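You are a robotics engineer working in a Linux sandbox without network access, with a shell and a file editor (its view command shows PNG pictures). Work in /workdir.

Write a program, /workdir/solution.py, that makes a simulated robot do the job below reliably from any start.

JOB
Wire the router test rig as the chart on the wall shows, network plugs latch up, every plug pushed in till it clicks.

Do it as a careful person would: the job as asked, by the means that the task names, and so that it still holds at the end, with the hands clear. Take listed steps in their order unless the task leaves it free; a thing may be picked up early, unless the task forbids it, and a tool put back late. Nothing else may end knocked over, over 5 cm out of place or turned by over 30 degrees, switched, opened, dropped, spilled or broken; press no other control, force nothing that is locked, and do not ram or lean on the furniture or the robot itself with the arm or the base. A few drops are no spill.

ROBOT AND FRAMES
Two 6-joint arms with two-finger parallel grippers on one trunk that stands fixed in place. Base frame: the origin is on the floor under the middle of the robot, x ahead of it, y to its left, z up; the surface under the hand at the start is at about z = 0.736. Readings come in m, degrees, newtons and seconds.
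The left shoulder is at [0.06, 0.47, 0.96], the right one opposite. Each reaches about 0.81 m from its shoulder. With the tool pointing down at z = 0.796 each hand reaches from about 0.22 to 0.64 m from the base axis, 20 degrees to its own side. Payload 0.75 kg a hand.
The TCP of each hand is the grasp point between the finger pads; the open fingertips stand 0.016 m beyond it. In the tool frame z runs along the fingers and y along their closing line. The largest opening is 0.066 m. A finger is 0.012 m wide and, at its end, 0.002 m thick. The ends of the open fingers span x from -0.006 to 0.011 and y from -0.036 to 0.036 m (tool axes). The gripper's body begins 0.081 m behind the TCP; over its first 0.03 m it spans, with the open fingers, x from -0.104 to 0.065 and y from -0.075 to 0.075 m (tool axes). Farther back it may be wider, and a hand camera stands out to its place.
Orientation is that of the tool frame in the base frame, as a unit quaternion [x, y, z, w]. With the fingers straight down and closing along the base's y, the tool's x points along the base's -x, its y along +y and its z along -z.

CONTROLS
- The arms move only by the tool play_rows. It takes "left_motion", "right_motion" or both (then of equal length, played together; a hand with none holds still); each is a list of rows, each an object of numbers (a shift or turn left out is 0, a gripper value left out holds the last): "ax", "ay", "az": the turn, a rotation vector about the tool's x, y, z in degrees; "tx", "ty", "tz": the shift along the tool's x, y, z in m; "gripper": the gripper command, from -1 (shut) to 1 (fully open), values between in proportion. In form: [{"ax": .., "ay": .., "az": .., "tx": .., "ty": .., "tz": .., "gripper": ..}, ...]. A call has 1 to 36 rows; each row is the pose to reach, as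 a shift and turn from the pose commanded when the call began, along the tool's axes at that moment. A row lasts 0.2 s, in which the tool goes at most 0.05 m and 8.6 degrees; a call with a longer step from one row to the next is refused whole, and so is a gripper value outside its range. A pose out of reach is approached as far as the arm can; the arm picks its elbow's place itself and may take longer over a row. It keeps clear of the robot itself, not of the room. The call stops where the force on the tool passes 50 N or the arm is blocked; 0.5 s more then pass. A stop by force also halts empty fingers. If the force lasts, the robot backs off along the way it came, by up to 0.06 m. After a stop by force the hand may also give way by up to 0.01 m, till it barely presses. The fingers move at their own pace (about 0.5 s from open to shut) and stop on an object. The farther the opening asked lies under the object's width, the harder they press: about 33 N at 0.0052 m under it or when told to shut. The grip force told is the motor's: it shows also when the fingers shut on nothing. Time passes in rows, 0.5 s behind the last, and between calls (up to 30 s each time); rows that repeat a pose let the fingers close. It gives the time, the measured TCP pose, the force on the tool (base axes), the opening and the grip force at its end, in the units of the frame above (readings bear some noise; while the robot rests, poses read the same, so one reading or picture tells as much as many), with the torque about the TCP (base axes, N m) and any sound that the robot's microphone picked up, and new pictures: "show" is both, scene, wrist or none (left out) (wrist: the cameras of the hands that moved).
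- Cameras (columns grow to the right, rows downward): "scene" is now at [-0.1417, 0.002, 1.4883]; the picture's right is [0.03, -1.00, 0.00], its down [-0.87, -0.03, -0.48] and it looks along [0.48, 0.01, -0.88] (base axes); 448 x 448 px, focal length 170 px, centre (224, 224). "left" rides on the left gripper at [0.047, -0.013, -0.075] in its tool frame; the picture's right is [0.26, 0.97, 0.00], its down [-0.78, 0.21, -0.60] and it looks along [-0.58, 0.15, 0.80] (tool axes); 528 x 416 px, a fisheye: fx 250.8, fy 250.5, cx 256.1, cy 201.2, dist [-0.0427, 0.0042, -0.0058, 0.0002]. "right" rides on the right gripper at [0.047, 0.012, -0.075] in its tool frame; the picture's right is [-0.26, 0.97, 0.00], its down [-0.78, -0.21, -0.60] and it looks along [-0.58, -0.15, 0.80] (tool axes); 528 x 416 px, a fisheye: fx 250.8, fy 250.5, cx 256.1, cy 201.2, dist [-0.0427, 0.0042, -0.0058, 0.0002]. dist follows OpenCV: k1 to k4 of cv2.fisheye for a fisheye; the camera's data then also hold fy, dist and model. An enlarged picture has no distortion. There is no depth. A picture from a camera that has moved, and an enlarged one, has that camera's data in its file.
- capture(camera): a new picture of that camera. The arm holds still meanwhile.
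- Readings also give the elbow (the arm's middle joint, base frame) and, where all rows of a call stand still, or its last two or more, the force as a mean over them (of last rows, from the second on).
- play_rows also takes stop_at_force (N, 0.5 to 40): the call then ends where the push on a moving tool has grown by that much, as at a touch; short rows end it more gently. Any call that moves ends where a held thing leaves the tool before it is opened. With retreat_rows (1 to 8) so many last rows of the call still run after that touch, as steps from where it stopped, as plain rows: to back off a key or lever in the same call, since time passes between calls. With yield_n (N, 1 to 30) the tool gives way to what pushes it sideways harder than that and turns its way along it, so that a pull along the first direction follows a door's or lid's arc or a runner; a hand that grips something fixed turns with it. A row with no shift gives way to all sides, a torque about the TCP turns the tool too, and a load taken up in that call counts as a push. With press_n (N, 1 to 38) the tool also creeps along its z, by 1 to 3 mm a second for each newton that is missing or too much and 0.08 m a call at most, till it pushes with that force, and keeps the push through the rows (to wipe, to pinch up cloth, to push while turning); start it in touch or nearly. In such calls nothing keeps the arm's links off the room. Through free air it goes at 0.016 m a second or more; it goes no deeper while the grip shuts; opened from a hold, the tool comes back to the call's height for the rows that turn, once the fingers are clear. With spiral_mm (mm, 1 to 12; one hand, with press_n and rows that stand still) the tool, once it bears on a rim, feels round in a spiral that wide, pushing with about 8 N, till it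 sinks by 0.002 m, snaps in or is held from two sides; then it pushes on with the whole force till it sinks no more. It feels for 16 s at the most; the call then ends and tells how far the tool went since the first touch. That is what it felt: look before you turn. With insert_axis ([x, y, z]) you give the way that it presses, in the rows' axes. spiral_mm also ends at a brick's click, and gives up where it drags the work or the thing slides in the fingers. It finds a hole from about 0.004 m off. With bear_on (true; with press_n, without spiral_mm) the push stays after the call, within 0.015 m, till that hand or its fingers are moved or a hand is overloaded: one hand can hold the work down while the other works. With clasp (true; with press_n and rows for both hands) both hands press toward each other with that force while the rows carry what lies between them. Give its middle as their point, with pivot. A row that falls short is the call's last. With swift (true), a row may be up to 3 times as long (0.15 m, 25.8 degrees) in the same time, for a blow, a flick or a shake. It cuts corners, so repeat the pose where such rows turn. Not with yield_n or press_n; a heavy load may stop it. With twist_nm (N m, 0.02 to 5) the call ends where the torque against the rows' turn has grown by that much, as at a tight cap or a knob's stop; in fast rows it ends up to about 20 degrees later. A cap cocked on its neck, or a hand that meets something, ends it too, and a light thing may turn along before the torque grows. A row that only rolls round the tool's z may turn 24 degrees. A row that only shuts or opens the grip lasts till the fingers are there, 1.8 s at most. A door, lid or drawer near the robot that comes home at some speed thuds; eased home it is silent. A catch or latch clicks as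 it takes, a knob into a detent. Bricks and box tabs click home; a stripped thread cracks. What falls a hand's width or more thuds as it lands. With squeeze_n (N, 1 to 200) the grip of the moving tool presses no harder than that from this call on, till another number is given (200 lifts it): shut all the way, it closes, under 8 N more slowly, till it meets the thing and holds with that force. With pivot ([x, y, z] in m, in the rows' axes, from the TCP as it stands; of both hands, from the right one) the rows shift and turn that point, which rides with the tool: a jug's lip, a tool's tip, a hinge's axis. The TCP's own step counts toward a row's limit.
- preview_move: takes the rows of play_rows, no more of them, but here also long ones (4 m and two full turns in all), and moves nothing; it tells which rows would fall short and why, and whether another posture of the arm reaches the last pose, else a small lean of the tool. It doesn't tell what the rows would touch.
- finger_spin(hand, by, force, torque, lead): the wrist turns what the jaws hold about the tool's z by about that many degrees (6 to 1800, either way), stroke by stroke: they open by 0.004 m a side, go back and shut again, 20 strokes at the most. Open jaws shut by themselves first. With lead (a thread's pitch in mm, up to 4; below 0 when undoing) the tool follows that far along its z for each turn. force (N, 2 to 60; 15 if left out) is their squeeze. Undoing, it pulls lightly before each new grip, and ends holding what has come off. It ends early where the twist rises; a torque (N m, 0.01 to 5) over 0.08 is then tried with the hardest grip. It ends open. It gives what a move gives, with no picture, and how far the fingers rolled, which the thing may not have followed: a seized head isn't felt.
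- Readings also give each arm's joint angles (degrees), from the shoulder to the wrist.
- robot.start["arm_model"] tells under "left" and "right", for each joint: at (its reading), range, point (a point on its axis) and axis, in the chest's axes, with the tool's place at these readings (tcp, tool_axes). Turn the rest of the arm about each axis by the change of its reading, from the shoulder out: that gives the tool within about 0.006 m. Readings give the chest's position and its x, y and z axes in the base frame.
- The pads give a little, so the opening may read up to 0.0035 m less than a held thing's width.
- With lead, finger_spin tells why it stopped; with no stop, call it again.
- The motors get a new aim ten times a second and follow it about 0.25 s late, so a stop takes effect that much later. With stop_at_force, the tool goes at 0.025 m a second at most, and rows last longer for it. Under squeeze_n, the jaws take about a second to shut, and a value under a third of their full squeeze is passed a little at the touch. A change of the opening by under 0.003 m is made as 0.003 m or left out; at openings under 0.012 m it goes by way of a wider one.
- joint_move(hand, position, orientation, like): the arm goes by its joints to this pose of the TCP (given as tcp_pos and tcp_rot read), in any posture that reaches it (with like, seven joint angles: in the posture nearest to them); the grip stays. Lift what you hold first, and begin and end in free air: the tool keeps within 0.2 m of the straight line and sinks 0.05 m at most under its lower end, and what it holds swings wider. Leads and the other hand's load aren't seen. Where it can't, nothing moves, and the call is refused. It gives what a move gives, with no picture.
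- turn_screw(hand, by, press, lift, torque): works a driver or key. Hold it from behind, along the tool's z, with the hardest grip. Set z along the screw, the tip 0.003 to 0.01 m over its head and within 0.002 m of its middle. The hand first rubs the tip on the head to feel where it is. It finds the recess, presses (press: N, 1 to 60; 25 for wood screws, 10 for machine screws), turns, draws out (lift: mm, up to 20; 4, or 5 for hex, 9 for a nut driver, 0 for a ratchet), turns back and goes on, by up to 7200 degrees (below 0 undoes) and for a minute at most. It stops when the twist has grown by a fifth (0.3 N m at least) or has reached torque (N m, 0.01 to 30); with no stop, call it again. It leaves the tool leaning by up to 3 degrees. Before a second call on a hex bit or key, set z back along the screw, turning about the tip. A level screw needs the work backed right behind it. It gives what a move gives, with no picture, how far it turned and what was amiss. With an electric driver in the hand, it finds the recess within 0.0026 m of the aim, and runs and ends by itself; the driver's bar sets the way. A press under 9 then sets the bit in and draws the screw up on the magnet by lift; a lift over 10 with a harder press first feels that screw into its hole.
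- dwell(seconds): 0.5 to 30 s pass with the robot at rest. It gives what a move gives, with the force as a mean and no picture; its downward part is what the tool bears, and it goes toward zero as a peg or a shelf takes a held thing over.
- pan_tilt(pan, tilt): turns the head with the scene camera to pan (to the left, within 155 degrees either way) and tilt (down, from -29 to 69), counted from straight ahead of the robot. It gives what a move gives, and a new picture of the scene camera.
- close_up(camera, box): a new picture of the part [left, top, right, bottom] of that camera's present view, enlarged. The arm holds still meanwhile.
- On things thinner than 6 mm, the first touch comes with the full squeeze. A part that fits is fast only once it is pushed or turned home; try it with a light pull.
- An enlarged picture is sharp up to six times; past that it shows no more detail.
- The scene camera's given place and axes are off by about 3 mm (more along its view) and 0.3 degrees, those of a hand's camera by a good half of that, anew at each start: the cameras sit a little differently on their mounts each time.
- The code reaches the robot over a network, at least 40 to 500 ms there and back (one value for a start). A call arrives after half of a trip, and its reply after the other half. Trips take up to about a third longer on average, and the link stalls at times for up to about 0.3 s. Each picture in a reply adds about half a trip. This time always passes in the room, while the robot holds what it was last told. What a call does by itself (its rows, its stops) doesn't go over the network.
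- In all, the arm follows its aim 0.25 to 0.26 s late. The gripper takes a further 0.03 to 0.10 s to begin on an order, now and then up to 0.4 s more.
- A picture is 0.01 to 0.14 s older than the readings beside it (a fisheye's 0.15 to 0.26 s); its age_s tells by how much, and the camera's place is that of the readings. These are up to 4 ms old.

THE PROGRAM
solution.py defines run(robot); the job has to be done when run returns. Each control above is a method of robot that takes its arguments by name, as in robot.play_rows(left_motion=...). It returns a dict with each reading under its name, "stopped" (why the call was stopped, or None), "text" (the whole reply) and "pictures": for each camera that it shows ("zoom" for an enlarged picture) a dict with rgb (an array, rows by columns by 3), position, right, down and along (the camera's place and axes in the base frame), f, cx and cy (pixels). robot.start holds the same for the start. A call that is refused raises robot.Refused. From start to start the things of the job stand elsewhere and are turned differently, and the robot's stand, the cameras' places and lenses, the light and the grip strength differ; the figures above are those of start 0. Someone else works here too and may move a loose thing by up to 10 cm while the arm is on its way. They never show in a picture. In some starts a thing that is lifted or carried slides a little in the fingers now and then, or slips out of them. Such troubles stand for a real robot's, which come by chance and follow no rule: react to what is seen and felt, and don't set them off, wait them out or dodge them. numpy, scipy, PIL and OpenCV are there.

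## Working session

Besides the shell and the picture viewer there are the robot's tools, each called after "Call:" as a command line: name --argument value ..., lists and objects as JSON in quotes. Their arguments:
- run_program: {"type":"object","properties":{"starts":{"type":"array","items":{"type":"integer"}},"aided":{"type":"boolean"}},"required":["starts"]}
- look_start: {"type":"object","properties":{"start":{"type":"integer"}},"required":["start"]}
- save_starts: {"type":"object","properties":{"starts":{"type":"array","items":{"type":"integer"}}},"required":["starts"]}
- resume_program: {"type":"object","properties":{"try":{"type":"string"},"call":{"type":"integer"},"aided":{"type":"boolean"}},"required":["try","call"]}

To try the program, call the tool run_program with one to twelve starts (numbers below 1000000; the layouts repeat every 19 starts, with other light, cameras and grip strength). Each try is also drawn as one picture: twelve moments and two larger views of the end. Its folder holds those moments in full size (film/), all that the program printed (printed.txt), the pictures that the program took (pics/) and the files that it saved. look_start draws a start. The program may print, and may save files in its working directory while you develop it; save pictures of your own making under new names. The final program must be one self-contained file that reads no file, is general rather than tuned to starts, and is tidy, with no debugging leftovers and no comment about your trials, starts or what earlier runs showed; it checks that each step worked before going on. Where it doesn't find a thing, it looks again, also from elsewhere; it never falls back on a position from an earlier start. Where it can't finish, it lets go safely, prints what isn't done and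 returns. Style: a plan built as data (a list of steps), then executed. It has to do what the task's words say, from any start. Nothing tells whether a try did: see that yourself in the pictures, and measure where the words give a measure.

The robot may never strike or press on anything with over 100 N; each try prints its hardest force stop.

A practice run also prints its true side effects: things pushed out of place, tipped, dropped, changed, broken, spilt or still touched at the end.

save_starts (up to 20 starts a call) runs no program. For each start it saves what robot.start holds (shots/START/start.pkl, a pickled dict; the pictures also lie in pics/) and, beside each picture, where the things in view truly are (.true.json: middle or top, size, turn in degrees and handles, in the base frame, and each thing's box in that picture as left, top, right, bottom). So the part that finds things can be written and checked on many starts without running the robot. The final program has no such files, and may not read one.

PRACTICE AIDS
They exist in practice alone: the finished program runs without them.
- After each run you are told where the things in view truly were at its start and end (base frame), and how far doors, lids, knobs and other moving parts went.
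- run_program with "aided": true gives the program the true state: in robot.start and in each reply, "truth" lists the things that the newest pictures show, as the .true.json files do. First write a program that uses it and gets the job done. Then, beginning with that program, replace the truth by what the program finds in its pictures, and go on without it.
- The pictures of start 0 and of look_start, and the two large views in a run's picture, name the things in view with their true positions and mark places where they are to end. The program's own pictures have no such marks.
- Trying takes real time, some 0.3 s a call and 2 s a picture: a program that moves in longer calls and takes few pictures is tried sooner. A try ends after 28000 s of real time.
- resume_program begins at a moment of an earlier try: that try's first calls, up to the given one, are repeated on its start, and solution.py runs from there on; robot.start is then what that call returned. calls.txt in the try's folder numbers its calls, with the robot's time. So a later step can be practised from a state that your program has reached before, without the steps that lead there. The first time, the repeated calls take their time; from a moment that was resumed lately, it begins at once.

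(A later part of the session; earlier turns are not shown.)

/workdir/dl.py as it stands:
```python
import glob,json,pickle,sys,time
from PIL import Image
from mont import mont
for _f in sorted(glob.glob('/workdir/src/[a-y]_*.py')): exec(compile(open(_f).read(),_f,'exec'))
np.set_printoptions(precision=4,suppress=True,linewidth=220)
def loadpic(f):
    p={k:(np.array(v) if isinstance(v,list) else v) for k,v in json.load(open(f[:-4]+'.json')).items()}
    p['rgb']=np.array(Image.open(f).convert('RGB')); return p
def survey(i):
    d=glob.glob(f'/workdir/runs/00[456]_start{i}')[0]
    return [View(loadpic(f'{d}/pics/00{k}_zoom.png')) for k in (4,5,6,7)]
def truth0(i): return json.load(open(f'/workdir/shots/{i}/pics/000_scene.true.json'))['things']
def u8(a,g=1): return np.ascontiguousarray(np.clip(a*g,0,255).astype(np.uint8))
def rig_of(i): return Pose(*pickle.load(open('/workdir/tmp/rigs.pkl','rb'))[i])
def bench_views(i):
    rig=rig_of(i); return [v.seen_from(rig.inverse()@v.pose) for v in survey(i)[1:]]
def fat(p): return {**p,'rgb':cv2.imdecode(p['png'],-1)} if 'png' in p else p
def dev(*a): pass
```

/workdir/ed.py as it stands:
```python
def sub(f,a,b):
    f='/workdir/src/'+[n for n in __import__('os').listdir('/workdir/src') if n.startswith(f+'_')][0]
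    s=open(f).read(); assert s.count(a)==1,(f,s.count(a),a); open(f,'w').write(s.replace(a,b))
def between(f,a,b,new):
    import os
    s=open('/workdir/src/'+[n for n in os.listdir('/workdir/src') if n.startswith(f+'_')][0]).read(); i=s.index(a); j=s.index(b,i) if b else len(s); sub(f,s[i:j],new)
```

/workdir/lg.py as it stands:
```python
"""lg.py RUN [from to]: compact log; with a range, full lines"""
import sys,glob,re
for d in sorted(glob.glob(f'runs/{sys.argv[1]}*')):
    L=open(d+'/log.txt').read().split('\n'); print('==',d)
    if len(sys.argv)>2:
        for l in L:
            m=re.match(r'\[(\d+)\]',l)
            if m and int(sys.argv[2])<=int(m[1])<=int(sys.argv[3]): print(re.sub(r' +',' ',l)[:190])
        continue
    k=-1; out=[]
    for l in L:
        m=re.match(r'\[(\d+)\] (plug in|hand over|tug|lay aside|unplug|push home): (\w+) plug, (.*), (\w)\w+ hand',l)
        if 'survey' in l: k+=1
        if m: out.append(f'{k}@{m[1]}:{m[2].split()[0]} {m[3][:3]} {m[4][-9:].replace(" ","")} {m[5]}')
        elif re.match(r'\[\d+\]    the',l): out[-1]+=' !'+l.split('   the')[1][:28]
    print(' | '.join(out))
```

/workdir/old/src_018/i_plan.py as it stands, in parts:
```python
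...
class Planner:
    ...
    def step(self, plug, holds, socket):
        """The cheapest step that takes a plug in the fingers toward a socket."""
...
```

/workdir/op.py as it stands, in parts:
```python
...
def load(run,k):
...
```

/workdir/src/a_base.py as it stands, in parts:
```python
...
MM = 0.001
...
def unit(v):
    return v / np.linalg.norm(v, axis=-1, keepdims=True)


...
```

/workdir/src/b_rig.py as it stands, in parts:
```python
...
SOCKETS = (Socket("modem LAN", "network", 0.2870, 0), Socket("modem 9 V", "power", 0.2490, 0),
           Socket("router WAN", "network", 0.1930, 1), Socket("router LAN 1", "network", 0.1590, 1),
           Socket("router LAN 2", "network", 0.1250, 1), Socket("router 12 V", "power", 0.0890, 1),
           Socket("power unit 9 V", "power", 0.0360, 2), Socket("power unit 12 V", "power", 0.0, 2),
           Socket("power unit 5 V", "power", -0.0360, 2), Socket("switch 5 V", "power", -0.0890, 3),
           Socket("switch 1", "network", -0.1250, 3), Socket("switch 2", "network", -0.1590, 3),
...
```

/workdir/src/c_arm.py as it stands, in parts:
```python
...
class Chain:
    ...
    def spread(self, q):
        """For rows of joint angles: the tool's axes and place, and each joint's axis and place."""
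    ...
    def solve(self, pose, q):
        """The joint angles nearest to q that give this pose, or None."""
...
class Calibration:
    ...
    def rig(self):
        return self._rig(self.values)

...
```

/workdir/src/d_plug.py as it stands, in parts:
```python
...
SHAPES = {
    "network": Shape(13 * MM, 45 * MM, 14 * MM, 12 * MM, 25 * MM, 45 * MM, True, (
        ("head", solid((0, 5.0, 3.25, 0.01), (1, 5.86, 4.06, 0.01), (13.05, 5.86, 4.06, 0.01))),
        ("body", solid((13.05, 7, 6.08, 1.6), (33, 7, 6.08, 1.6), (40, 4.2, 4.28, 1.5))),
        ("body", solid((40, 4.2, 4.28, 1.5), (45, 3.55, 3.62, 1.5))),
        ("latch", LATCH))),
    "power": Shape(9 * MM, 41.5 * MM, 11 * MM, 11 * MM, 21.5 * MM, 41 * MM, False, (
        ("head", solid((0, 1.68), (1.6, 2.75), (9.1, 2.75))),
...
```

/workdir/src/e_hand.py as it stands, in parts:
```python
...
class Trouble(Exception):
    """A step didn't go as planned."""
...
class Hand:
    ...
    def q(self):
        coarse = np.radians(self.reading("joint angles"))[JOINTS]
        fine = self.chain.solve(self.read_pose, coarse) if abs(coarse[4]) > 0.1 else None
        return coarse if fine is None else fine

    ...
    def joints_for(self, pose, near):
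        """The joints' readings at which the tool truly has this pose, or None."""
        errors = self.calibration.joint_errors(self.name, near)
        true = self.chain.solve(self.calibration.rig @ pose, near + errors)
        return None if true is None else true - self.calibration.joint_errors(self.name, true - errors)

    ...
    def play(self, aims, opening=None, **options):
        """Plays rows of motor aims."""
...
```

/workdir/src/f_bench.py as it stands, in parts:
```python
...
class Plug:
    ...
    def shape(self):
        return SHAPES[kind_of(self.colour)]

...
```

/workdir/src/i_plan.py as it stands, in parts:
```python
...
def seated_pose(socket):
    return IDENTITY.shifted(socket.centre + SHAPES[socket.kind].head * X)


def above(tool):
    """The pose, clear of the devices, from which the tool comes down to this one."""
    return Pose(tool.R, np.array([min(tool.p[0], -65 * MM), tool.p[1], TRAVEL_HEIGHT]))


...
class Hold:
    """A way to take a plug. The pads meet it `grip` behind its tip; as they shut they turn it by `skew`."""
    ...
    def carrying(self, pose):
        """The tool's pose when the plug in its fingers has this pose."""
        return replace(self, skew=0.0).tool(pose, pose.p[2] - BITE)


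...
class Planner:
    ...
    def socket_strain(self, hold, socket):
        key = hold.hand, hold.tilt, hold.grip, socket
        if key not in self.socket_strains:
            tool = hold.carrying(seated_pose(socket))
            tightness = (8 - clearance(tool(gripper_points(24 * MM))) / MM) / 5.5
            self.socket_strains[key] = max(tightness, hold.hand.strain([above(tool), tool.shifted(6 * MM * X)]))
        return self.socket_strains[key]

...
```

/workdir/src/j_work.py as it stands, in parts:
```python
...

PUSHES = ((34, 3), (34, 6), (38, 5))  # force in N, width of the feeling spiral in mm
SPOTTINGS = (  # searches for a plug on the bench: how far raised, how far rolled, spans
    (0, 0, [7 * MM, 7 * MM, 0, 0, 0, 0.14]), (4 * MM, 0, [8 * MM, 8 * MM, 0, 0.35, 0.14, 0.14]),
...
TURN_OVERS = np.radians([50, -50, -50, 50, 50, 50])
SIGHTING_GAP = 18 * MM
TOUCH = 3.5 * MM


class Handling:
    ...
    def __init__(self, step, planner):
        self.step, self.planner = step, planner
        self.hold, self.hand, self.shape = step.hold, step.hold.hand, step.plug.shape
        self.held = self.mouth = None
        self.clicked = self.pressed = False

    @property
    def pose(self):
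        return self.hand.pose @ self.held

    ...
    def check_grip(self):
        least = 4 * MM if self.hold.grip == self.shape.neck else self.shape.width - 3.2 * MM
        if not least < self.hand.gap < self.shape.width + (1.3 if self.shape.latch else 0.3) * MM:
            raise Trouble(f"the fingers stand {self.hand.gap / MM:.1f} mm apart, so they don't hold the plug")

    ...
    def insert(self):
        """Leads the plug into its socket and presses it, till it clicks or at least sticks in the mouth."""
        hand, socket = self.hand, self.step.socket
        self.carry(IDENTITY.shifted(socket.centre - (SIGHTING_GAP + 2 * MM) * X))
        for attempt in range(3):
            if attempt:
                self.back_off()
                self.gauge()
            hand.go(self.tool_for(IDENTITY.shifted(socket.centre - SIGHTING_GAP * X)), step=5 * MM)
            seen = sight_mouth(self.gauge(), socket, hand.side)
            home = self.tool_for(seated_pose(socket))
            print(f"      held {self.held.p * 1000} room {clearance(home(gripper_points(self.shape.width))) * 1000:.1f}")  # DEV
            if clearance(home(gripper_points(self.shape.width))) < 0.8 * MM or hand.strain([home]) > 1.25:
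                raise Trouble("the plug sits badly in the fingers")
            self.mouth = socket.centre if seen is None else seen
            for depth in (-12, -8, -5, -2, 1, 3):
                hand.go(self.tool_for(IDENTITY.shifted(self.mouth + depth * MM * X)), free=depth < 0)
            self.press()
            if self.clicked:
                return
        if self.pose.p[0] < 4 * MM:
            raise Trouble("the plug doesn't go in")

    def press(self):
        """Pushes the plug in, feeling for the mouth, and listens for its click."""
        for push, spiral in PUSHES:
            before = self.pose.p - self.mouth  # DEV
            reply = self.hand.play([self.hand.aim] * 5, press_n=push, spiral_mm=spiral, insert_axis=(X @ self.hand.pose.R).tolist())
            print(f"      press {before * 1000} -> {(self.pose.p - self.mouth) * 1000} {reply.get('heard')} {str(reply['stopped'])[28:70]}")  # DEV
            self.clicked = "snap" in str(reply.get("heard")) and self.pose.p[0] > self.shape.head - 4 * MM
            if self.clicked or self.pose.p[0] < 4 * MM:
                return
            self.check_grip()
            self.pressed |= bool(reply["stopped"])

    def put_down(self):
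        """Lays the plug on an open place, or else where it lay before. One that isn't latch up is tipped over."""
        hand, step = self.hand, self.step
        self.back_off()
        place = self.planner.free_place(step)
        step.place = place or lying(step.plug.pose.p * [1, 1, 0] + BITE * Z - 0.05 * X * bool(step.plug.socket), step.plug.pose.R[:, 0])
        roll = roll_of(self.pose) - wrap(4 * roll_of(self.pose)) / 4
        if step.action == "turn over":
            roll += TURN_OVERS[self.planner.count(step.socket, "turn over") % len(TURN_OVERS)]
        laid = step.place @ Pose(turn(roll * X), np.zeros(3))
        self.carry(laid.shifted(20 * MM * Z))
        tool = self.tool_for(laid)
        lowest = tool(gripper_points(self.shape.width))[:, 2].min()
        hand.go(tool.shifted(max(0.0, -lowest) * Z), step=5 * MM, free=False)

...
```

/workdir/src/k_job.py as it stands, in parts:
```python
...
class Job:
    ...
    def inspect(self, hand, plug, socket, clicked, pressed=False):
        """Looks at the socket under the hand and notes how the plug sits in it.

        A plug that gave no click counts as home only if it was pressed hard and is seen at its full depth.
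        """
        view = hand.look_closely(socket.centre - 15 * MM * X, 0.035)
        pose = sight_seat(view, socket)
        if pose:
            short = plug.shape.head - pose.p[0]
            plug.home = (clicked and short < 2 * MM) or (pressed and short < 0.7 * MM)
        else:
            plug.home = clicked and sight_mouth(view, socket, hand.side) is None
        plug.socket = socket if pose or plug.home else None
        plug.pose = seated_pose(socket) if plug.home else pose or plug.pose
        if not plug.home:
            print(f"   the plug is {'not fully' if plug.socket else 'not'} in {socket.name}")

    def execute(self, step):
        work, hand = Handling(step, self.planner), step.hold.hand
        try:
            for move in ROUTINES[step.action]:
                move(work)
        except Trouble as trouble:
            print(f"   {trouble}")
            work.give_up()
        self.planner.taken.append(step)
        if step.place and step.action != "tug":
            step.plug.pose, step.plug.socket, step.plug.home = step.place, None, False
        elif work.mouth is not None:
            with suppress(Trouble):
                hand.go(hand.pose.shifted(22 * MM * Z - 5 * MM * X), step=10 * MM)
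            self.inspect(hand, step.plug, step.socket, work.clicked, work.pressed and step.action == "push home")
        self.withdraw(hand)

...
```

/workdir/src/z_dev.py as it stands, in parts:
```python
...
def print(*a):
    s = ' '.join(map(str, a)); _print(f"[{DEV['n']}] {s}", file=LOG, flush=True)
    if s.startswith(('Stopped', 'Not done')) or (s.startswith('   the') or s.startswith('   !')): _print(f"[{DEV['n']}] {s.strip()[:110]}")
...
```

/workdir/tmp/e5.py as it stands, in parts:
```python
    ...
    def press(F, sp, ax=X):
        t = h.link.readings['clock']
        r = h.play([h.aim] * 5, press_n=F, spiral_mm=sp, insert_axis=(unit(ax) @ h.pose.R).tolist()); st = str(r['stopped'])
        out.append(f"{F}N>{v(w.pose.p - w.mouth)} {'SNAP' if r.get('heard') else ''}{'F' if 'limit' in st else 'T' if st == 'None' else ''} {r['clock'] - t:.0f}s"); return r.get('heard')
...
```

```bash
cd /workdir && cat tmp/e4.py; ls tmp | head -100; cat ps.py; cat tmp/r1.py; cat hv.py sv.py both.sh; cat runs/026*/log.txt | cut -c1-220 | head -80
```

```text
def cycles(job, hi, k, colour, tilt, variants, n):
    h = job.hands[hi]; s = SOCKETS[k]; DEV['kind'] = s.kind
    h.link.call('play_rows', **{h.name + '_motion': [{}]}, press_n=1, insert_axis=(-X @ h.pose.R).tolist()); h.aim = h.q + h.lead(h.q, 0)
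    h.look(); plug = Plug(colour, seated_pose(s)); hold = Hold(h, np.radians(tilt), plug.shape.grip)
    w = Handling(Step('plug in', plug, s, hold, 0), None); w.held = hold.carrying(IDENTITY).inverse(); out = []
    v = lambda a: ','.join(f'{x:.1f}' for x in a * 1000)
    def press(F, sp, ax=X):
        t = h.link.readings['clock']
        r = h.play([h.aim] * 5, press_n=F, spiral_mm=sp, insert_axis=(unit(ax) @ h.pose.R).tolist()); st = str(r['stopped'])
        out.append(f"{F}N>{v(w.pose.p - w.mouth)} {'SNAP' if r.get('heard') else ''}{'F' if 'limit' in st else 'T' if st == 'None' else ''} {r['clock'] - t:.0f}s"); return r.get('heard')
    def seat():
        h.grip(0.024); p = sight_seat(h.look_closely(s.centre - 15 * MM * X, 0.035), s); out.append(f"seat {p and round(p.p[0]*1000,1)}"); return p
    def regrip(p, grip, bite):
        tool = replace(hold, grip=grip).tool(p, p(-grip * X)[2] - bite); h.go(tool.shifted(-3*MM*X), step=5*MM); h.go(tool); h.settle(tool, 1*MM); h.grip(0); w.held = h.pose.inverse() @ p
    for F, up, sp in variants * n:
        w.back_off(); w.gauge()
        for j in range(2): h.go(w.tool_for(IDENTITY.shifted(s.centre - (SIGHTING_GAP + (1-j)*5*MM) * X)), step=5 * MM)
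        seen = sight_mouth(w.gauge(), s, h.side); w.mouth = s.centre if seen is None else seen
        for d in (-12, -8, -5, -2, 1, 3): h.go(w.tool_for(IDENTITY.shifted(w.mouth + d * MM * X)), free=d < 0)
        out.append(f'up{up} sp{sp} {v(w.pose.p - w.mouth)}'); ax = X + up * Z
        ok = press(F, sp, ax) or press(F + 7, 5, ax); p = seat()
        if not ok:
            regrip(p, plug.shape.neck - MM, 9*MM); out.append('neck'); ok = press(20, 3) or press(32, 6); p = seat()
        _print(' '.join(out)); out.clear()
        regrip(p, plug.shape.grip, 4.8*MM)
a.png
b.png
b1.py
bundle.py
c.png
c1.py
charts.png
dev.py
e.py
e1.py
e2.py
e3.py
e4.py
e5.py
ed1.py
ed2.py
f1.py
f2.py
f3.py
f4.py
f5.py
fric.py
front.npy
g1.py
g2.py
g3.py
k1.py
len.py
loc.py
n1.py
n2.py
net.png
p0.py
p1.py
p2.py
plot.py
plugs.pkl
pw.png
r1.py
rigs.pkl
s1.py
t1.py
z1.py
z_exp.py
"""ps.py RUN: first presses"""
import sys,glob,re
for d in sorted(glob.glob(f'runs/{sys.argv[1]}*')):
    out=[]; prev=''
    for l in open(d+'/log.txt'):
        m=re.match(r'\[(\d+)\] (plug in|push home): (\w+) plug, (.*), (\w)\w+ hand',l)
        if m: tag=m[3][:3].replace('bla','k').replace('blu','B').replace('gre','G').replace('yel','Y')+m[5]
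        m=re.search(r'press \[(.*?)\] -> \[(.*?)\] (\S+)(.*)',l)
        if m:
            a=[float(x) for x in m[2].split()]; s=f'{a[0]:.0f},{a[1]:.0f},{a[2]:.0f}'+('' if 'snap' in m[3] else '?')+('F' if 'limit' in m[4] else 'T' if not m[4].strip() else '')
            if 'press' in prev: out[-1]+='>'+s
            else: out.append(tag+' '+s)
        prev=l
    print(d[5:],' | '.join(out).replace('-0,','0,'))
import sys; sys.path.insert(0,'/workdir')
from dl import *
np.set_printoptions(precision=1)
def fmt(T): return f'{(T.p*1000)[2]:.1f} {Rotation.from_matrix(T.R).as_euler("ZYX",degrees=True)[1:]}'
for d in sorted(glob.glob('runs/019*')):
    for tag,kind,pic,cam,tool,gap,pose in pickle.load(open(d+'/pics.pkl','rb')):
        if 'spot' in tag and kind=='network':
            v=View(fat(pic),Pose(*cam)); T=Pose(*pose); L=lying(T.p*[1,1,0]+6*MM*Z,T.R[:,0]); out=[]
            for roll,sp in ((0,0),(0,0.42),(np.pi/2,0)):
                t0=time.time(); P,s=find_plug(v,SHAPES[kind],L@IDENTITY.nudged(np.r_[0,0,0,roll,0,0]),[7*MM,7*MM,0,sp,0,0.14],np.array([10*MM,10*MM,1.5*MM,0.2,0.06,0.2])); out.append(f'{fmt(P)} {s:.2f}')
            print(d[-1],tag,' | '.join(out))
"""hv.py RUN call|tag.. [RUN2 ...]: hand pictures with fitted outline (last fit of each call)"""
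from dl import *
groups=[]; ims=[]
for a in sys.argv[1:]:
    if '_' in a or not groups: groups.append([a])
    else: groups[-1].append(a)
for run,*want in groups:
  d=(glob.glob(f'runs/{run}') or glob.glob(f'runs/{run}*'))[0]; P={p[0].split()[0]:p for p in pickle.load(open(d+'/pics.pkl','rb'))}
  for tag,kind,pic,cam,tool,gap,pose in P.values():
    if tag.split()[0] in want or tag.split()[1] in want:
        v=View(fat(pic),Pose(*cam)); im=u8(255*(v.rgb/255)**0.7,1.15); T=Pose(*pose)
        for q in v.project(T(outline(SHAPES[kind],v,T,1.5*MM).points)): cv2.circle(im,tuple(map(int,q+.5)),1,(255,0,255),-1)
        im=np.ascontiguousarray(im[::-1,::-1]); cv2.putText(im,d.split('start')[1]+':'+tag,(5,25),0,0.9,(0,255,255),2); ims.append(cv2.resize(im,(300,300),interpolation=cv2.INTER_AREA))
mont(ims,'tmp/a.png',min(5,len(ims)),1)
import sys,glob,cv2,numpy as np
from PIL import Image
from mont import mont
d=glob.glob(f'runs/{sys.argv[1]}*')[0]; fs=sorted(glob.glob(d+'/survey_*.jpg'))
ks=[int(a) for a in sys.argv[2:]] or range(len(fs))
mont([np.array(Image.open(fs[k]))[30:385,110:860] for k in ks],'tmp/a.png',3 if len(ks)>2 else 2,0.7 if len(ks)>2 else 1.0)
#!/bin/sh
# both.sh RUN "survey ks" "hand calls"
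cd /workdir; python3 sv.py $1 $2; cp tmp/a.png tmp/b.png; python3 hv.py $1 $3; python3 -c "
from PIL import Image
a,b=Image.open('tmp/b.png'),Image.open('tmp/a.png'); c=Image.new('RGB',(max(a.width,b.width),a.height+b.height)); c.paste(a,(0,0)); c.paste(b,(0,a.height)); c.save('tmp/a.png')"
[3]       gauge [ -18.1 -269.    28. ] [ 0.4 -0.2 -0.5] share 0.93 gap 12.8
[6]       gauge [ -19.8 -268.7   26.7] [0.2 0.  0. ] share 0.93 gap 12.8
[6]       socket 0.82 [0.1 0.5]
[16]       seat [-2.6  0.5  0.6] [ 1.4 -0.5 -1.2] share 0.88 13
[25]       seat [-0.8  0.5  1.2] [ 1.9 -1.5  0. ] share 0.96 13
[30]       heard pop
[31]       gauge [ -12.8 -268.    26.6] [ 1.7  0.8 -0.7] share 0.85 gap 12.8
[34]       gauge [ -17.2 -267.1   27.3] [ 0.1 -0.   0.2] share 0.88 gap 12.8
[34]       socket 0.83 [0.1 0.7]
[43]       seat [-1.3  0.1  0.8] [0.7 0.9 0.3] share 0.91 13
[50]       heard pop
[51]       gauge [ -15.5 -267.9   26.1] [ 0.2  1.7 -0.9] share 0.94 gap 12.8
[54]       gauge [ -20.3 -267.3   27.1] [ 0.5  0.  -0.2] share 0.94 gap 12.8
[54]       socket 0.82 [0.1 0.7]
[63]       seat [0.  0.4 0.5] [0.8 1.  0.6] share 0.88 13
[70]       stop stopped in row 8 (right hand): the force on the tool passed its limit at 50 N (the readings are from after the stop); the commanded pose is now the measured one
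[71]       stop stopped in row 7 (right hand): the force on the tool passed its limit at 50 N (the readings are from after the stop); the commanded pose is now the measured one
[72]       stop stopped in row 8 (right hand): the force on the tool passed its limit at 50 N (the readings are from after the stop); the commanded pose is now the measured one
[73]       gauge [   7.  -267.4   28.7] [3.8 4.9 0.5] share 0.89 gap 13.2
[74]       heard pop
[76]       gauge [ -18.6 -268.1   22.6] [-1.   7.5 -0. ] share 0.86 gap 12.8
[76]       socket 0.79 [0.  0.7]
[86]       seat [ 0.1 -0.1  0.8] [-0.8  0.5 -0.7] share 0.93 13
[93]       heard pop
[94]       gauge [ -13.6 -270.7   26.7] [ 0.7  5.3 -0.6] share 0.87 gap 12.8
[97]       gauge [ -18.5 -266.6   27.2] [0.2 0.2 0.3] share 0.91 gap 12.8
[97]       socket 0.76 [0.1 0.5]
[107]       seat [-0.3  0.4  0.6] [0.5 1.3 0.7] share 0.88 13
[113]       stop stopped in row 8 (right hand): the force on the tool passed its limit at 50 N (the readings are from after the stop); the commanded pose is now the measured one
[114]       stop stopped in row 8 (right hand): the force on the tool passed its limit at 50 N (the readings are from after the stop); the commanded pose is now the measured one
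[116]       gauge [   1.9 -270.2   33. ] [1.2 0.6 6.3] share 0.23 gap 13.6
[116]       gauge [   2.3 -268.2   29.2] [ 4.7 11.4  0.9] share 0.89 gap 13.6
[119]       gauge [ -15.2 -266.9   25.8] [-3.1  0.8  2.1] share 0.88 gap 12.8
[119]       socket 0.67 [0. 2.]
[129]       seat [-0.5  0.3  0.8] [ 0.4  1.1 -0.3] share 0.94 13
[133]       stop stopped in row 8 (right hand): the force on the tool passed its limit at 50 N (the readings are from after the stop); the commanded pose is now the measured one
[134]       stop stopped in row 8 (right hand): the force on the tool passed its limit at 50 N (the readings are from after the stop); the commanded pose is now the measured one
[135]       heard pop
[136]       gauge [   4.5 -270.7   39.1] [-0.1 -5.9  4.9] share 0.24 gap 13.2
[136]       gauge [   2.4 -268.3   28.8] [ 2.8 13.   0.6] share 0.88 gap 13.2
[139]       gauge [ -18.8 -266.5   27.1] [-0.2 -0.5  0.2] share 0.86 gap 12.8
[139]       socket 0.68 [0.3 2.6]
[148]       seat [-0.1  0.1  0.9] [-0.9  0.5  0.1] share 0.92 13
[153]       heard pop
[154]       gauge [ -14.6 -268.4   26.5] [-0.5  1.3 -0.9] share 0.93 gap 12.8
[157]       gauge [ -19.2 -266.1   28.1] [ 0.1 -0.1  0. ] share 0.93 gap 12.8
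[157]       socket 0.83 [0.1 0.7]
[167]       seat [-0.3  0.4  0.6] [0.3 0.9 0.5] share 0.88 13
```

```bash
cd /workdir && ls runs/022_start8 runs/025*; sed -n 165,180p runs/022_start8/calls.txt | cut -c1-260; python3 lg.py 022_start8 150 180; cat tmp/n2.py; cat runs/025*/printed.txt runs/026*/printed.txt | cut -c1-200
```

```text
runs/022_start8:
cal.pkl
calls.txt
film
film.png
log.txt
notes.pkl
pics
pics.pkl
printed.txt
solution.py
survey_00.jpg
survey_01.jpg
survey_02.jpg
survey_03.jpg
survey_04.jpg
survey_05.jpg
survey_06.jpg
survey_07.jpg
survey_08.jpg
survey_09.jpg
survey_10.jpg
survey_11.jpg
survey_12.jpg
survey_13.jpg
survey_14.jpg
survey_15.jpg
survey_16.jpg
survey_17.jpg
survey_18.jpg
survey_19.jpg
survey_20.jpg
survey_21.jpg
survey_22.jpg
surveys.pkl

runs/025_start23:
calls.txt
film
film.png
log.txt
pics
pics.pkl
printed.txt
solution.py
165 309.2 s play_rows
166 310.2 s play_rows
167 311.8 s play_rows
168 313.4 s play_rows
169 314.4 s play_rows
170 331.6 s play_rows
171 348.4 s play_rows
172 365.2 s play_rows
173 366.8 s play_rows
174 368.2 s play_rows
175 368.3 s close_up
176 369.5 s play_rows
177 372.9 s play_rows
178 373.8 s joint_move
179 373.9 s close_up
180 374.1 s close_up
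== runs/022_start8
[153] press [ 2. -0.5 -0.9] -> [13.8 -0.3 -3. ] snap ): the force on the tool passed its limit 
[156] seat [-2.2 -0.9 0.2] [ 0.1 -0.2 -0.4] share 0.93 13
[156] the plug is not fully in disk station LAN
[162] survey [12, 39, 12] 0 unseen
[162] push home: green plug, disk station LAN, right hand
[162] at [ 10.8 -268.9 28.2] [ 0.1 -0.2 -0.4] tilt 25 skew 0 grip 27 open 24 [(13, 'p', -19.8), (1, 'p', 2.5), (6, 'p', 2.5), (8, 'p', 2.8), (9, 'p', 4.8), (7, 'p', 5.0), (5, 'p', 5.7), (4, 
[164] seat [-0.2 -0.1 0.6] [ 0.2 -0.4 -0. ] share 0.92 13
[167] low [0.7 0.6 0.6] force [0.8 0.1 4.3]
[168] shut [ 0.7 -0.1 0.3] gap 13.0
[170] press [12.9 -0.1 0.5] -> [13.3 0.5 -0.9] None 
[171] press [13.3 0.5 -0.9] -> [13. 0.9 -0.7] None 
[172] press [13. 0.9 -0.7] -> [14. -0.3 -0.1] None 
[175] seat [-0.7 -0.7 0.2] [0.8 0.4 0.5] share 0.81 13
[175] the plug is not fully in disk station LAN
import sys; sys.path.insert(0,'/workdir')
from dl import *
np.set_printoptions(precision=1)
for d in sorted(glob.glob(f'runs/{sys.argv[1]}*')):
    model=pickle.load(open(d+'/cal.pkl','rb'))[0]; ch={h:Chain(model[h],np.array([0,0,.96])) for h in HANDS}; last=-9; cnt=0
    for n,h,start,goal,q,aim,bias,way,L in pickle.load(open(d+'/notes.pkl','rb')):
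        c=ch[h]; miss=(c.forward(q).p-c.forward(goal).p)*1000; P=c.spread(aim[None])[3][0]
        if np.abs(np.degrees(bias)).max()>1.3 or np.abs(np.degrees(q-goal)).max()>2.2:
            if n-last>12 and cnt<6: cnt+=1; print(d[-2:],n,h[0],'miss',miss,'dq',np.degrees(q-goal),'q',np.degrees(aim).round(),'wrist',round(np.linalg.norm(P[4]-P[1])*1000),'p',(c.forward(aim).p*1000).round())
            last=n
print(np.degrees(ch['left'].limits).T, np.degrees(ch['right'].limits).T)
up0 sp3 1.1,-0.2,-0.6 12N>11.1,-0.4,-2.6 SNAP 12s seat 10.2
up0.3 sp3 1.3,0.3,-0.8 12N>10.7,0.2,-1.5 SNAP 12s seat 10.8
up0 sp3 1.8,-0.3,-1.0 8N>10.6,-0.1,-5.3  11s 15N>12.0,-0.5,-6.4 SNAP 6s seat 9.2
up0.3 sp5 1.8,-0.0,-0.3 12N>10.9,-0.0,-2.0 SNAP 11s seat 10.6
up0 sp3 1.8,-0.2,-0.8 12N>10.7,-0.3,-2.5 SNAP 11s seat 9.6
up0.3 sp3 1.7,-0.1,-0.5 12N>11.1,-0.5,-1.2 SNAP 12s seat 10.8
up0 sp3 1.8,-0.1,-0.3 8N>10.8,-0.0,-1.6 SNAP 10s seat 10.7
up0.3 sp5 1.5,-0.1,-0.7 12N>11.0,-0.4,-1.1 SNAP 11s seat 10.9
Traceback (most recent call last):
  File "solution.py", line 2170, in run
    try: exp(job)
         ~~~^^^^^
  File "solution.py", line 2197, in exp
    def exp(job): cycles(job, 0, 1, 'black', 18, [(12,0,3),(12,0.3,3),(8,0,3),(12,0.3,5)], 3)
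                  ~~~~~~^^^^^^^^^^^^^^^^^^^^^^^^^^^^^^^^^^^^^^^^^^^^^^^^^^^^^^^^^^^^^^^^^^^^^
  File "solution.py", line 2187, in cycles
    w.back_off(); w.gauge()
                  ~~~~~~~^^
  File "solution.py", line 1731, in gauge
    self.check_grip()
    ~~~~~~~~~~~~~~~^^
  File "solution.py", line 1713, in check_grip
    raise Trouble(f"the fingers stand {self.hand.gap / MM:.1f} mm apart, so they don't hold the plug")
<run_path>.Trouble: the fingers stand 0.0 mm apart, so they don't hold the plug
up0 sp3 1.7,0.3,-0.1 12N>7.0,-0.5,-2.0  5s 19N>11.2,0.0,-3.1 T 18s seat 10.4 neck 20N>12.8,2.4,-3.0 SNAP 9s seat 12.2
up0.3 sp3 2.1,0.1,0.2 12N>11.6,0.4,0.1 SNAP 10s seat 11.7
up0.3 sp3 1.9,-0.4,0.3 16N>12.7,0.1,-1.0 SNAP 11s seat 13.0
up0.3 sp5 1.7,0.2,-1.6 12N>9.3,0.8,-2.1  9s 19N>12.8,0.8,-2.8 SNAP 7s seat 13.1
up0 sp3 1.3,0.7,-0.8 12N>8.6,0.5,-0.3  6s 19N>12.5,0.9,-2.1 SNAP 12s seat 12.7
up0.3 sp3 0.9,-0.5,-0.5 12N>10.2,0.5,-2.1  12s 19N>12.2,0.5,-3.8 SNAP 5s seat 12.5
up0.3 sp3 1.5,-0.2,-1.3 16N>12.9,1.3,-3.2 SNAP 7s seat 12.9
up0.3 sp5 2.4,0.5,0.0 12N>10.8,0.6,-0.3  10s 19N>12.1,0.2,-1.5 SNAP 6s seat 12.7
```

```bash
cd /workdir && cp -r src old/src_022 && cat > tmp/ed3.py <<'EOF'
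import sys; sys.path.insert(0,'/workdir')
from ed import sub, between
sub('j','''PUSHES = ((34, 3), (34, 6), (38, 5))  # force in N, width of the feeling spiral in mm
''','''PUSHES = {  # force in N, width of the feeling spiral in mm, upward slope against the arm's give
    "power": ((12, 3, 0.27), (19, 5, 0.27), (25, 5, 0.27)),
    "network": ((16, 3, 0.27), (21, 5, 0.27), (26, 5, 0.27)),
    "by the neck": ((20, 3, 0.1), (28, 6, 0.1), (36, 6, 0.1))}
''')
between('j','    def press(self):','    def put_down','''    def press(self):
        """Pushes the plug in, gently at first, feeling for the mouth and listening for the click."""
        hand, head = self.hand, self.shape.head
        for push, spiral, slope in PUSHES["by the neck" if self.by_neck else self.step.socket.kind]:
            before = self.pose.p - self.mouth  # DEV
            reply = hand.play([hand.aim] * 5, press_n=push, spiral_mm=spiral,
                              insert_axis=(unit(X + slope * Z) @ hand.pose.R).tolist())
            print(f"      press {before * 1000} -> {(self.pose.p - self.mouth) * 1000} {reply.get('heard')} {str(reply['stopped'])[28:70]}")  # DEV
            self.pressed = max(self.pressed, push)
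            self.clicked = "snap" in str(reply.get("heard")) and self.pose.p[0] > head - 4 * MM
            if self.clicked or not IN_MOUTH < self.pose.p[0] < head + 3 * MM:
                return

''')
sub('j','''            self.press()
            if self.clicked:
                return
        if self.pose.p[0] < 4 * MM:
            raise Trouble("the plug doesn't go in")
''','''            self.press()
            if self.pose.p[0] > IN_MOUTH:
                return
        raise Trouble("the plug doesn't go in")
''')
sub('j','SIGHTING_GAP = 18 * MM\n','SIGHTING_GAP = 18 * MM\nIN_MOUTH = 4 * MM\n')
sub('j','''        self.clicked = self.pressed = False
''','''        self.by_neck, self.clicked, self.pressed = self.hold.grip == self.shape.neck, False, 0
''')
sub('j','4 * MM if self.hold.grip == self.shape.neck else','4 * MM if self.by_neck else')
EOF
python3 tmp/ed3.py; grep -n "neck" src/*.py | cut -c1-200; python3 ps.py 022
```

```text
src/d_plug.py:21:    neck: float
src/i_plan.py:281:        return self.in_socket(action, plug, plug.shape.neck if action == "push home" and pushes else plug.shape.grip + 2 * MM, -20)
src/j_work.py:58:    "by the neck": ((20, 3, 0.1), (28, 6, 0.1), (36, 6, 0.1))}
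src/j_work.py:75:        self.by_neck, self.clicked, self.pressed = self.hold.grip == self.shape.neck, False, 0
src/j_work.py:85:        least = 4 * MM if self.by_neck else self.shape.width - 3.2 * MM
src/j_work.py:218:        for push, spiral, slope in PUSHES["by the neck" if self.by_neck else self.step.socket.kind]:
src/k_job.py:168:        holds = {plug: self.planner.socket_holds(plug.socket, plug.shape.neck)[0][1] for plug in self.plugs if plug.home}
022_start10 kr 10,0,-2F | kr 10,0,-2 | Gr 9,0,-2?>10,1,-2?T>15,0,-2 | Gr 15,0,-2 | Yl 10,0,-2?>11,-1,-3?T>24,-5,11? | Yl 14,-1,-2 | Yr 14,1,-3 | kl 11,0,-3F | kl 10,-1,-2F | Bl 14,0,-4F | Bl 14,0,-2 | kl 10,0,-2 | kl 6,-1,-4?F>10,-1,-5F
022_start11 kl 10,0,-1 | kl 10,0,-1 | Gr 14,1,-1 | Gr 14,0,-1 | Bl 14,0,-3 | Bl 14,0,-2 | kl 10,0,-1 | Yr 14,1,-1 | Yl 14,0,-3F | kr 10,0,-2 | kl 6,-1,-14?T>7,1,-16?T>9,1,-16?T | kl 21,-20,-6?F>21,-24,-8?T>21,-24,-7?T | kr 11,1,-2F
022_start12 Gr 13,0,-3 | Gr 13,0,-2 | Bl 9,0,-2?>9,-2,-3?T>16,-1,-4 | Bl 14,0,-3 | kr 12,1,-5F | kl 10,0,-2F | kl 8,-1,-7?T>13,-1,-4 | Yr 13,1,-4 | Yl 4,-7,-3?T>4,-7,2?T | Yl 14,-1,-3 | kr 10,1,-2 | kr 10,0,-4 | kl 8,-1,-0?F>11,-1,-3F | kl 2,-22,-12?F | kl 1,-21,-12?F | kl 1,-21,-13?F
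022_start23 Gr 24,0,-6F | Gr 14,0,-3 | kl 12,0,-3 | kl 17,0,-6?F>16,-1,-7?T>16,-1,-5?T | kl 15,0,-6 | Bl 18,0,-6 | Bl 16,0,-8 | kl 15,0,-8?F>12,-1,-4?T>15,0,4?T | kl 11,0,-2F | kl 18,0,-8?F>18,0,-9?T>17,-1,-8?T | Yl 12,0,-1F | Yl 9,0,-3?>15,0,-4 | kl 16,-1,-10?F>15,-1,-9?F>14,-4,-8?T | kl 12,-1,-14?F>13,-1,-16?F>12,0,-16?F | kl 5,-1,-4?F>10,0,-3F | kl 12,0,-5?F>7,0,-7?F>4,-6,-3?F | kl 7,0,-4?>17,0,-4F | kl 15,0,-6?>15,0,-4?T>15,-1,0?T
022_start8 Bl 14,0,-2 | Bl 10,-1,-4?>14,-1,-5 | Gr 9,0,-3?>13,0,-4 | Gr 14,0,-3F | Gr 13,0,-1?T>13,1,-1?T>14,0,-0?T | Gr 13,1,-3?T>12,0,-2?T>13,0,-4?T | Gr 12,0,-2?T>12,0,-2?T>12,0,-2?T | Gr 0,3,-4?T | Gr 13,0,-2 | kl 10,0,-2 | kl 10,-1,-1F | kl 10,-1,-2 | kl 10,-1,-2F | Yr 13,0,-2 | Yl 12,0,-3 | kr 11,0,-4F | kr 12,0,-3F
022_start9 Bl 14,0,-3 | Bl 13,0,-2 | kl 10,0,-1 | kl 6,-1,-3?F>7,-1,-4?F>7,-1,-4?T | kl 10,-1,-2F | kr 10,0,-2 | kl 10,-1,-3F | Gr 14,0,-2 | Gr 14,1,-1 | Yr 10,0,-2?>13,0,-4
```

```bash
cd /workdir && cat > tmp/c2.py <<'EOF'
import sys; sys.path.insert(0,'/workdir')
from op import *
np.set_printoptions(precision=2)
for run in ('022_start12','022_start23'):
  job=load(run,0)
  for h in job.hands:
    for k in (0,1,2,4,5,6,7,8,9,10,12,13):
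        s=SOCKETS[k]; hold=Hold(h,np.radians(25),SHAPES[s.kind].grip); st=job.planner.socket_strain(hold,s)
        if st>1.3: continue
        tool=hold.carrying(seated_pose(s)); q=h.joints_for(tool,h.joints_for(above(tool),h.ease))
        R,p,ax,pts=(a[0] for a in h.chain.spread(q[None])); tip=job.calibration.rig(s.centre)
        J=np.cross(ax,tip-pts).T; C=J@np.diag(np.radians([.85,.41,.28,.1,.05,0]))@J.T; Rr=job.calibration.rig.R; C=Rr.T@C@Rr
        d=C@X; f=np.linalg.solve(C,X); f2=np.linalg.solve(C,X+.27*Z)
        print(run[-2:],h.name[0],k,'strain %.2f'%st,'waist',round(np.degrees(q[0])),'mm/N',d*1000,'dir',d/d[0],'force if X',f/f[0],'X+.27Z',f2/f2[0])
EOF
python3 tmp/c2.py
```

```text
12 l 0 strain 0.52 waist 32 mm/N [1.34 0.57 1.01] dir [1.   0.42 0.75] force if X [ 1.   -0.33 -0.68] X+.27Z [ 1.   -0.31 -0.59]
12 l 1 strain 0.43 waist 37 mm/N [1.45 0.78 0.97] dir [1.   0.54 0.67] force if X [ 1.   -0.41 -0.67] X+.27Z [ 1.   -0.39 -0.58]
12 l 2 strain 0.52 waist 44 mm/N [1.69 1.13 0.92] dir [1.   0.67 0.54] force if X [ 1.   -0.53 -0.65] X+.27Z [ 1.   -0.51 -0.56]
12 l 4 strain 0.52 waist 50 mm/N [2.14 1.6  0.86] dir [1.   0.74 0.4 ] force if X [ 1.   -0.69 -0.63] X+.27Z [ 1.   -0.67 -0.55]
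12 l 5 strain 0.43 waist 53 mm/N [2.45 1.86 0.83] dir [1.   0.76 0.34] force if X [ 1.   -0.78 -0.61] X+.27Z [ 1.   -0.76 -0.54]
12 l 6 strain 0.43 waist 57 mm/N [2.99 2.26 0.78] dir [1.   0.76 0.26] force if X [ 1.   -0.92 -0.6 ] X+.27Z [ 1.   -0.9  -0.54]
12 l 7 strain 0.53 waist 59 mm/N [3.41 2.54 0.74] dir [1.   0.74 0.22] force if X [ 1.   -1.02 -0.58] X+.27Z [ 1.   -1.   -0.54]
12 l 8 strain 1.28 waist 61 mm/N [3.87 2.83 0.69] dir [1.   0.73 0.18] force if X [ 1.   -1.13 -0.56] X+.27Z [ 1.   -1.12 -0.53]
12 r 6 strain 1.23 waist 61 mm/N [ 4.12 -2.69  0.61] dir [ 1.   -0.65  0.15] force if X [ 1.    1.26 -0.61] X+.27Z [ 1.    1.24 -0.57]
12 r 7 strain 0.45 waist 59 mm/N [ 3.63 -2.42  0.65] dir [ 1.   -0.67  0.18] force if X [ 1.    1.13 -0.63] X+.27Z [ 1.    1.11 -0.57]
12 r 8 strain 0.43 waist 57 mm/N [ 3.18 -2.15  0.68] dir [ 1.   -0.68  0.22] force if X [ 1.    1.02 -0.64] X+.27Z [ 1.    0.99 -0.57]
12 r 9 strain 0.43 waist 53 mm/N [ 2.6  -1.78  0.73] dir [ 1.   -0.68  0.28] force if X [ 1.    0.86 -0.66] X+.27Z [ 1.    0.83 -0.57]
12 r 10 strain 0.52 waist 51 mm/N [ 2.26 -1.53  0.76] dir [ 1.   -0.68  0.33] force if X [ 1.    0.77 -0.67] X+.27Z [ 1.    0.73 -0.57]
12 r 12 strain 0.52 waist 45 mm/N [ 1.76 -1.07  0.81] dir [ 1.   -0.61  0.46] force if X [ 1.    0.59 -0.69] X+.27Z [ 1.    0.56 -0.58]
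12 r 13 strain 0.52 waist 36 mm/N [ 1.42 -0.62  0.88] dir [ 1.   -0.44  0.62] force if X [ 1.    0.42 -0.72] X+.27Z [ 1.    0.39 -0.6 ]
23 l 0 strain 1.06 waist 11 mm/N [1.31 0.27 1.16] dir [1.   0.21 0.89] force if X [ 1.   -0.17 -0.7 ] X+.27Z [ 1.   -0.16 -0.61]
23 l 1 strain 0.84 waist 17 mm/N [1.34 0.41 1.14] dir [1.   0.31 0.85] force if X [ 1.   -0.24 -0.69] X+.27Z [ 1.   -0.23 -0.61]
23 l 2 strain 0.52 waist 25 mm/N [1.44 0.68 1.09] dir [1.   0.47 0.76] force if X [ 1.   -0.35 -0.68] X+.27Z [ 1.   -0.33 -0.59]
23 l 4 strain 0.52 waist 33 mm/N [1.69 1.07 1.03] dir [1.   0.63 0.61] force if X [ 1.   -0.49 -0.65] X+.27Z [ 1.   -0.47 -0.57]
23 l 5 strain 0.43 waist 37 mm/N [1.88 1.31 1.  ] dir [1.   0.69 0.53] force if X [ 1.   -0.57 -0.64] X+.27Z [ 1.   -0.55 -0.56]
23 l 6 strain 0.43 waist 42 mm/N [2.25 1.68 0.96] dir [1.   0.75 0.42] force if X [ 1.   -0.69 -0.62] X+.27Z [ 1.   -0.67 -0.56]
23 l 7 strain 0.43 waist 44 mm/N [2.56 1.95 0.92] dir [1.   0.76 0.36] force if X [ 1.   -0.78 -0.61] X+.27Z [ 1.   -0.76 -0.55]
23 l 8 strain 0.43 waist 47 mm/N [2.91 2.22 0.89] dir [1.   0.76 0.31] force if X [ 1.   -0.87 -0.6 ] X+.27Z [ 1.   -0.85 -0.55]
23 l 9 strain 0.83 waist 50 mm/N [3.51 2.65 0.83] dir [1.   0.75 0.24] force if X [ 1.   -1.01 -0.57] X+.27Z [ 1.   -1.   -0.54]
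23 r 10 strain 1.09 waist 52 mm/N [ 3.18 -2.81  0.94] dir [ 1.   -0.88  0.3 ] force if X [ 1.    0.86 -0.52] X+.27Z [ 1.    0.86 -0.49]
23 r 12 strain 0.52 waist 47 mm/N [ 2.51 -2.22  1.03] dir [ 1.   -0.89  0.41] force if X [ 1.    0.71 -0.55] X+.27Z [ 1.    0.7  -0.51]
23 r 13 strain 0.52 waist 41 mm/N [ 1.94 -1.63  1.11] dir [ 1.   -0.84  0.57] force if X [ 1.    0.55 -0.57] X+.27Z [ 1.    0.54 -0.52]
```

```bash
cd /workdir && cat > tmp/ed3.py <<'EOF'
import sys; sys.path.insert(0,'/workdir')
from ed import sub, between
sub('d','25 * MM, 45 * MM, True','25 * MM, 44 * MM, True')
sub('d','21.5 * MM, 41 * MM, False','21.5 * MM, 40 * MM, False')
sub('i','''plug.shape.neck if action == "push home" and pushes else plug.shape.grip + 2 * MM, -20)''','''plug.shape.neck if action == "push home" and pushes != 1 else plug.shape.grip + 2 * MM, -20)''')
sub('k','(clicked and short < 2 * MM) or (pressed and short < 0.7 * MM)','(clicked and short < 3 * MM) or (pressed and short < 1.2 * MM)')
sub('k','work.pressed and step.action == "push home"','work.pressed >= 25 and step.action == "push home"')
EOF
python3 tmp/ed3.py; python3 hv.py 022_start9 398 022_start10 256 022_start12 421 438 52 292 022_start11 572 580 022_start23 342 611
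```

```text
(no output)
```

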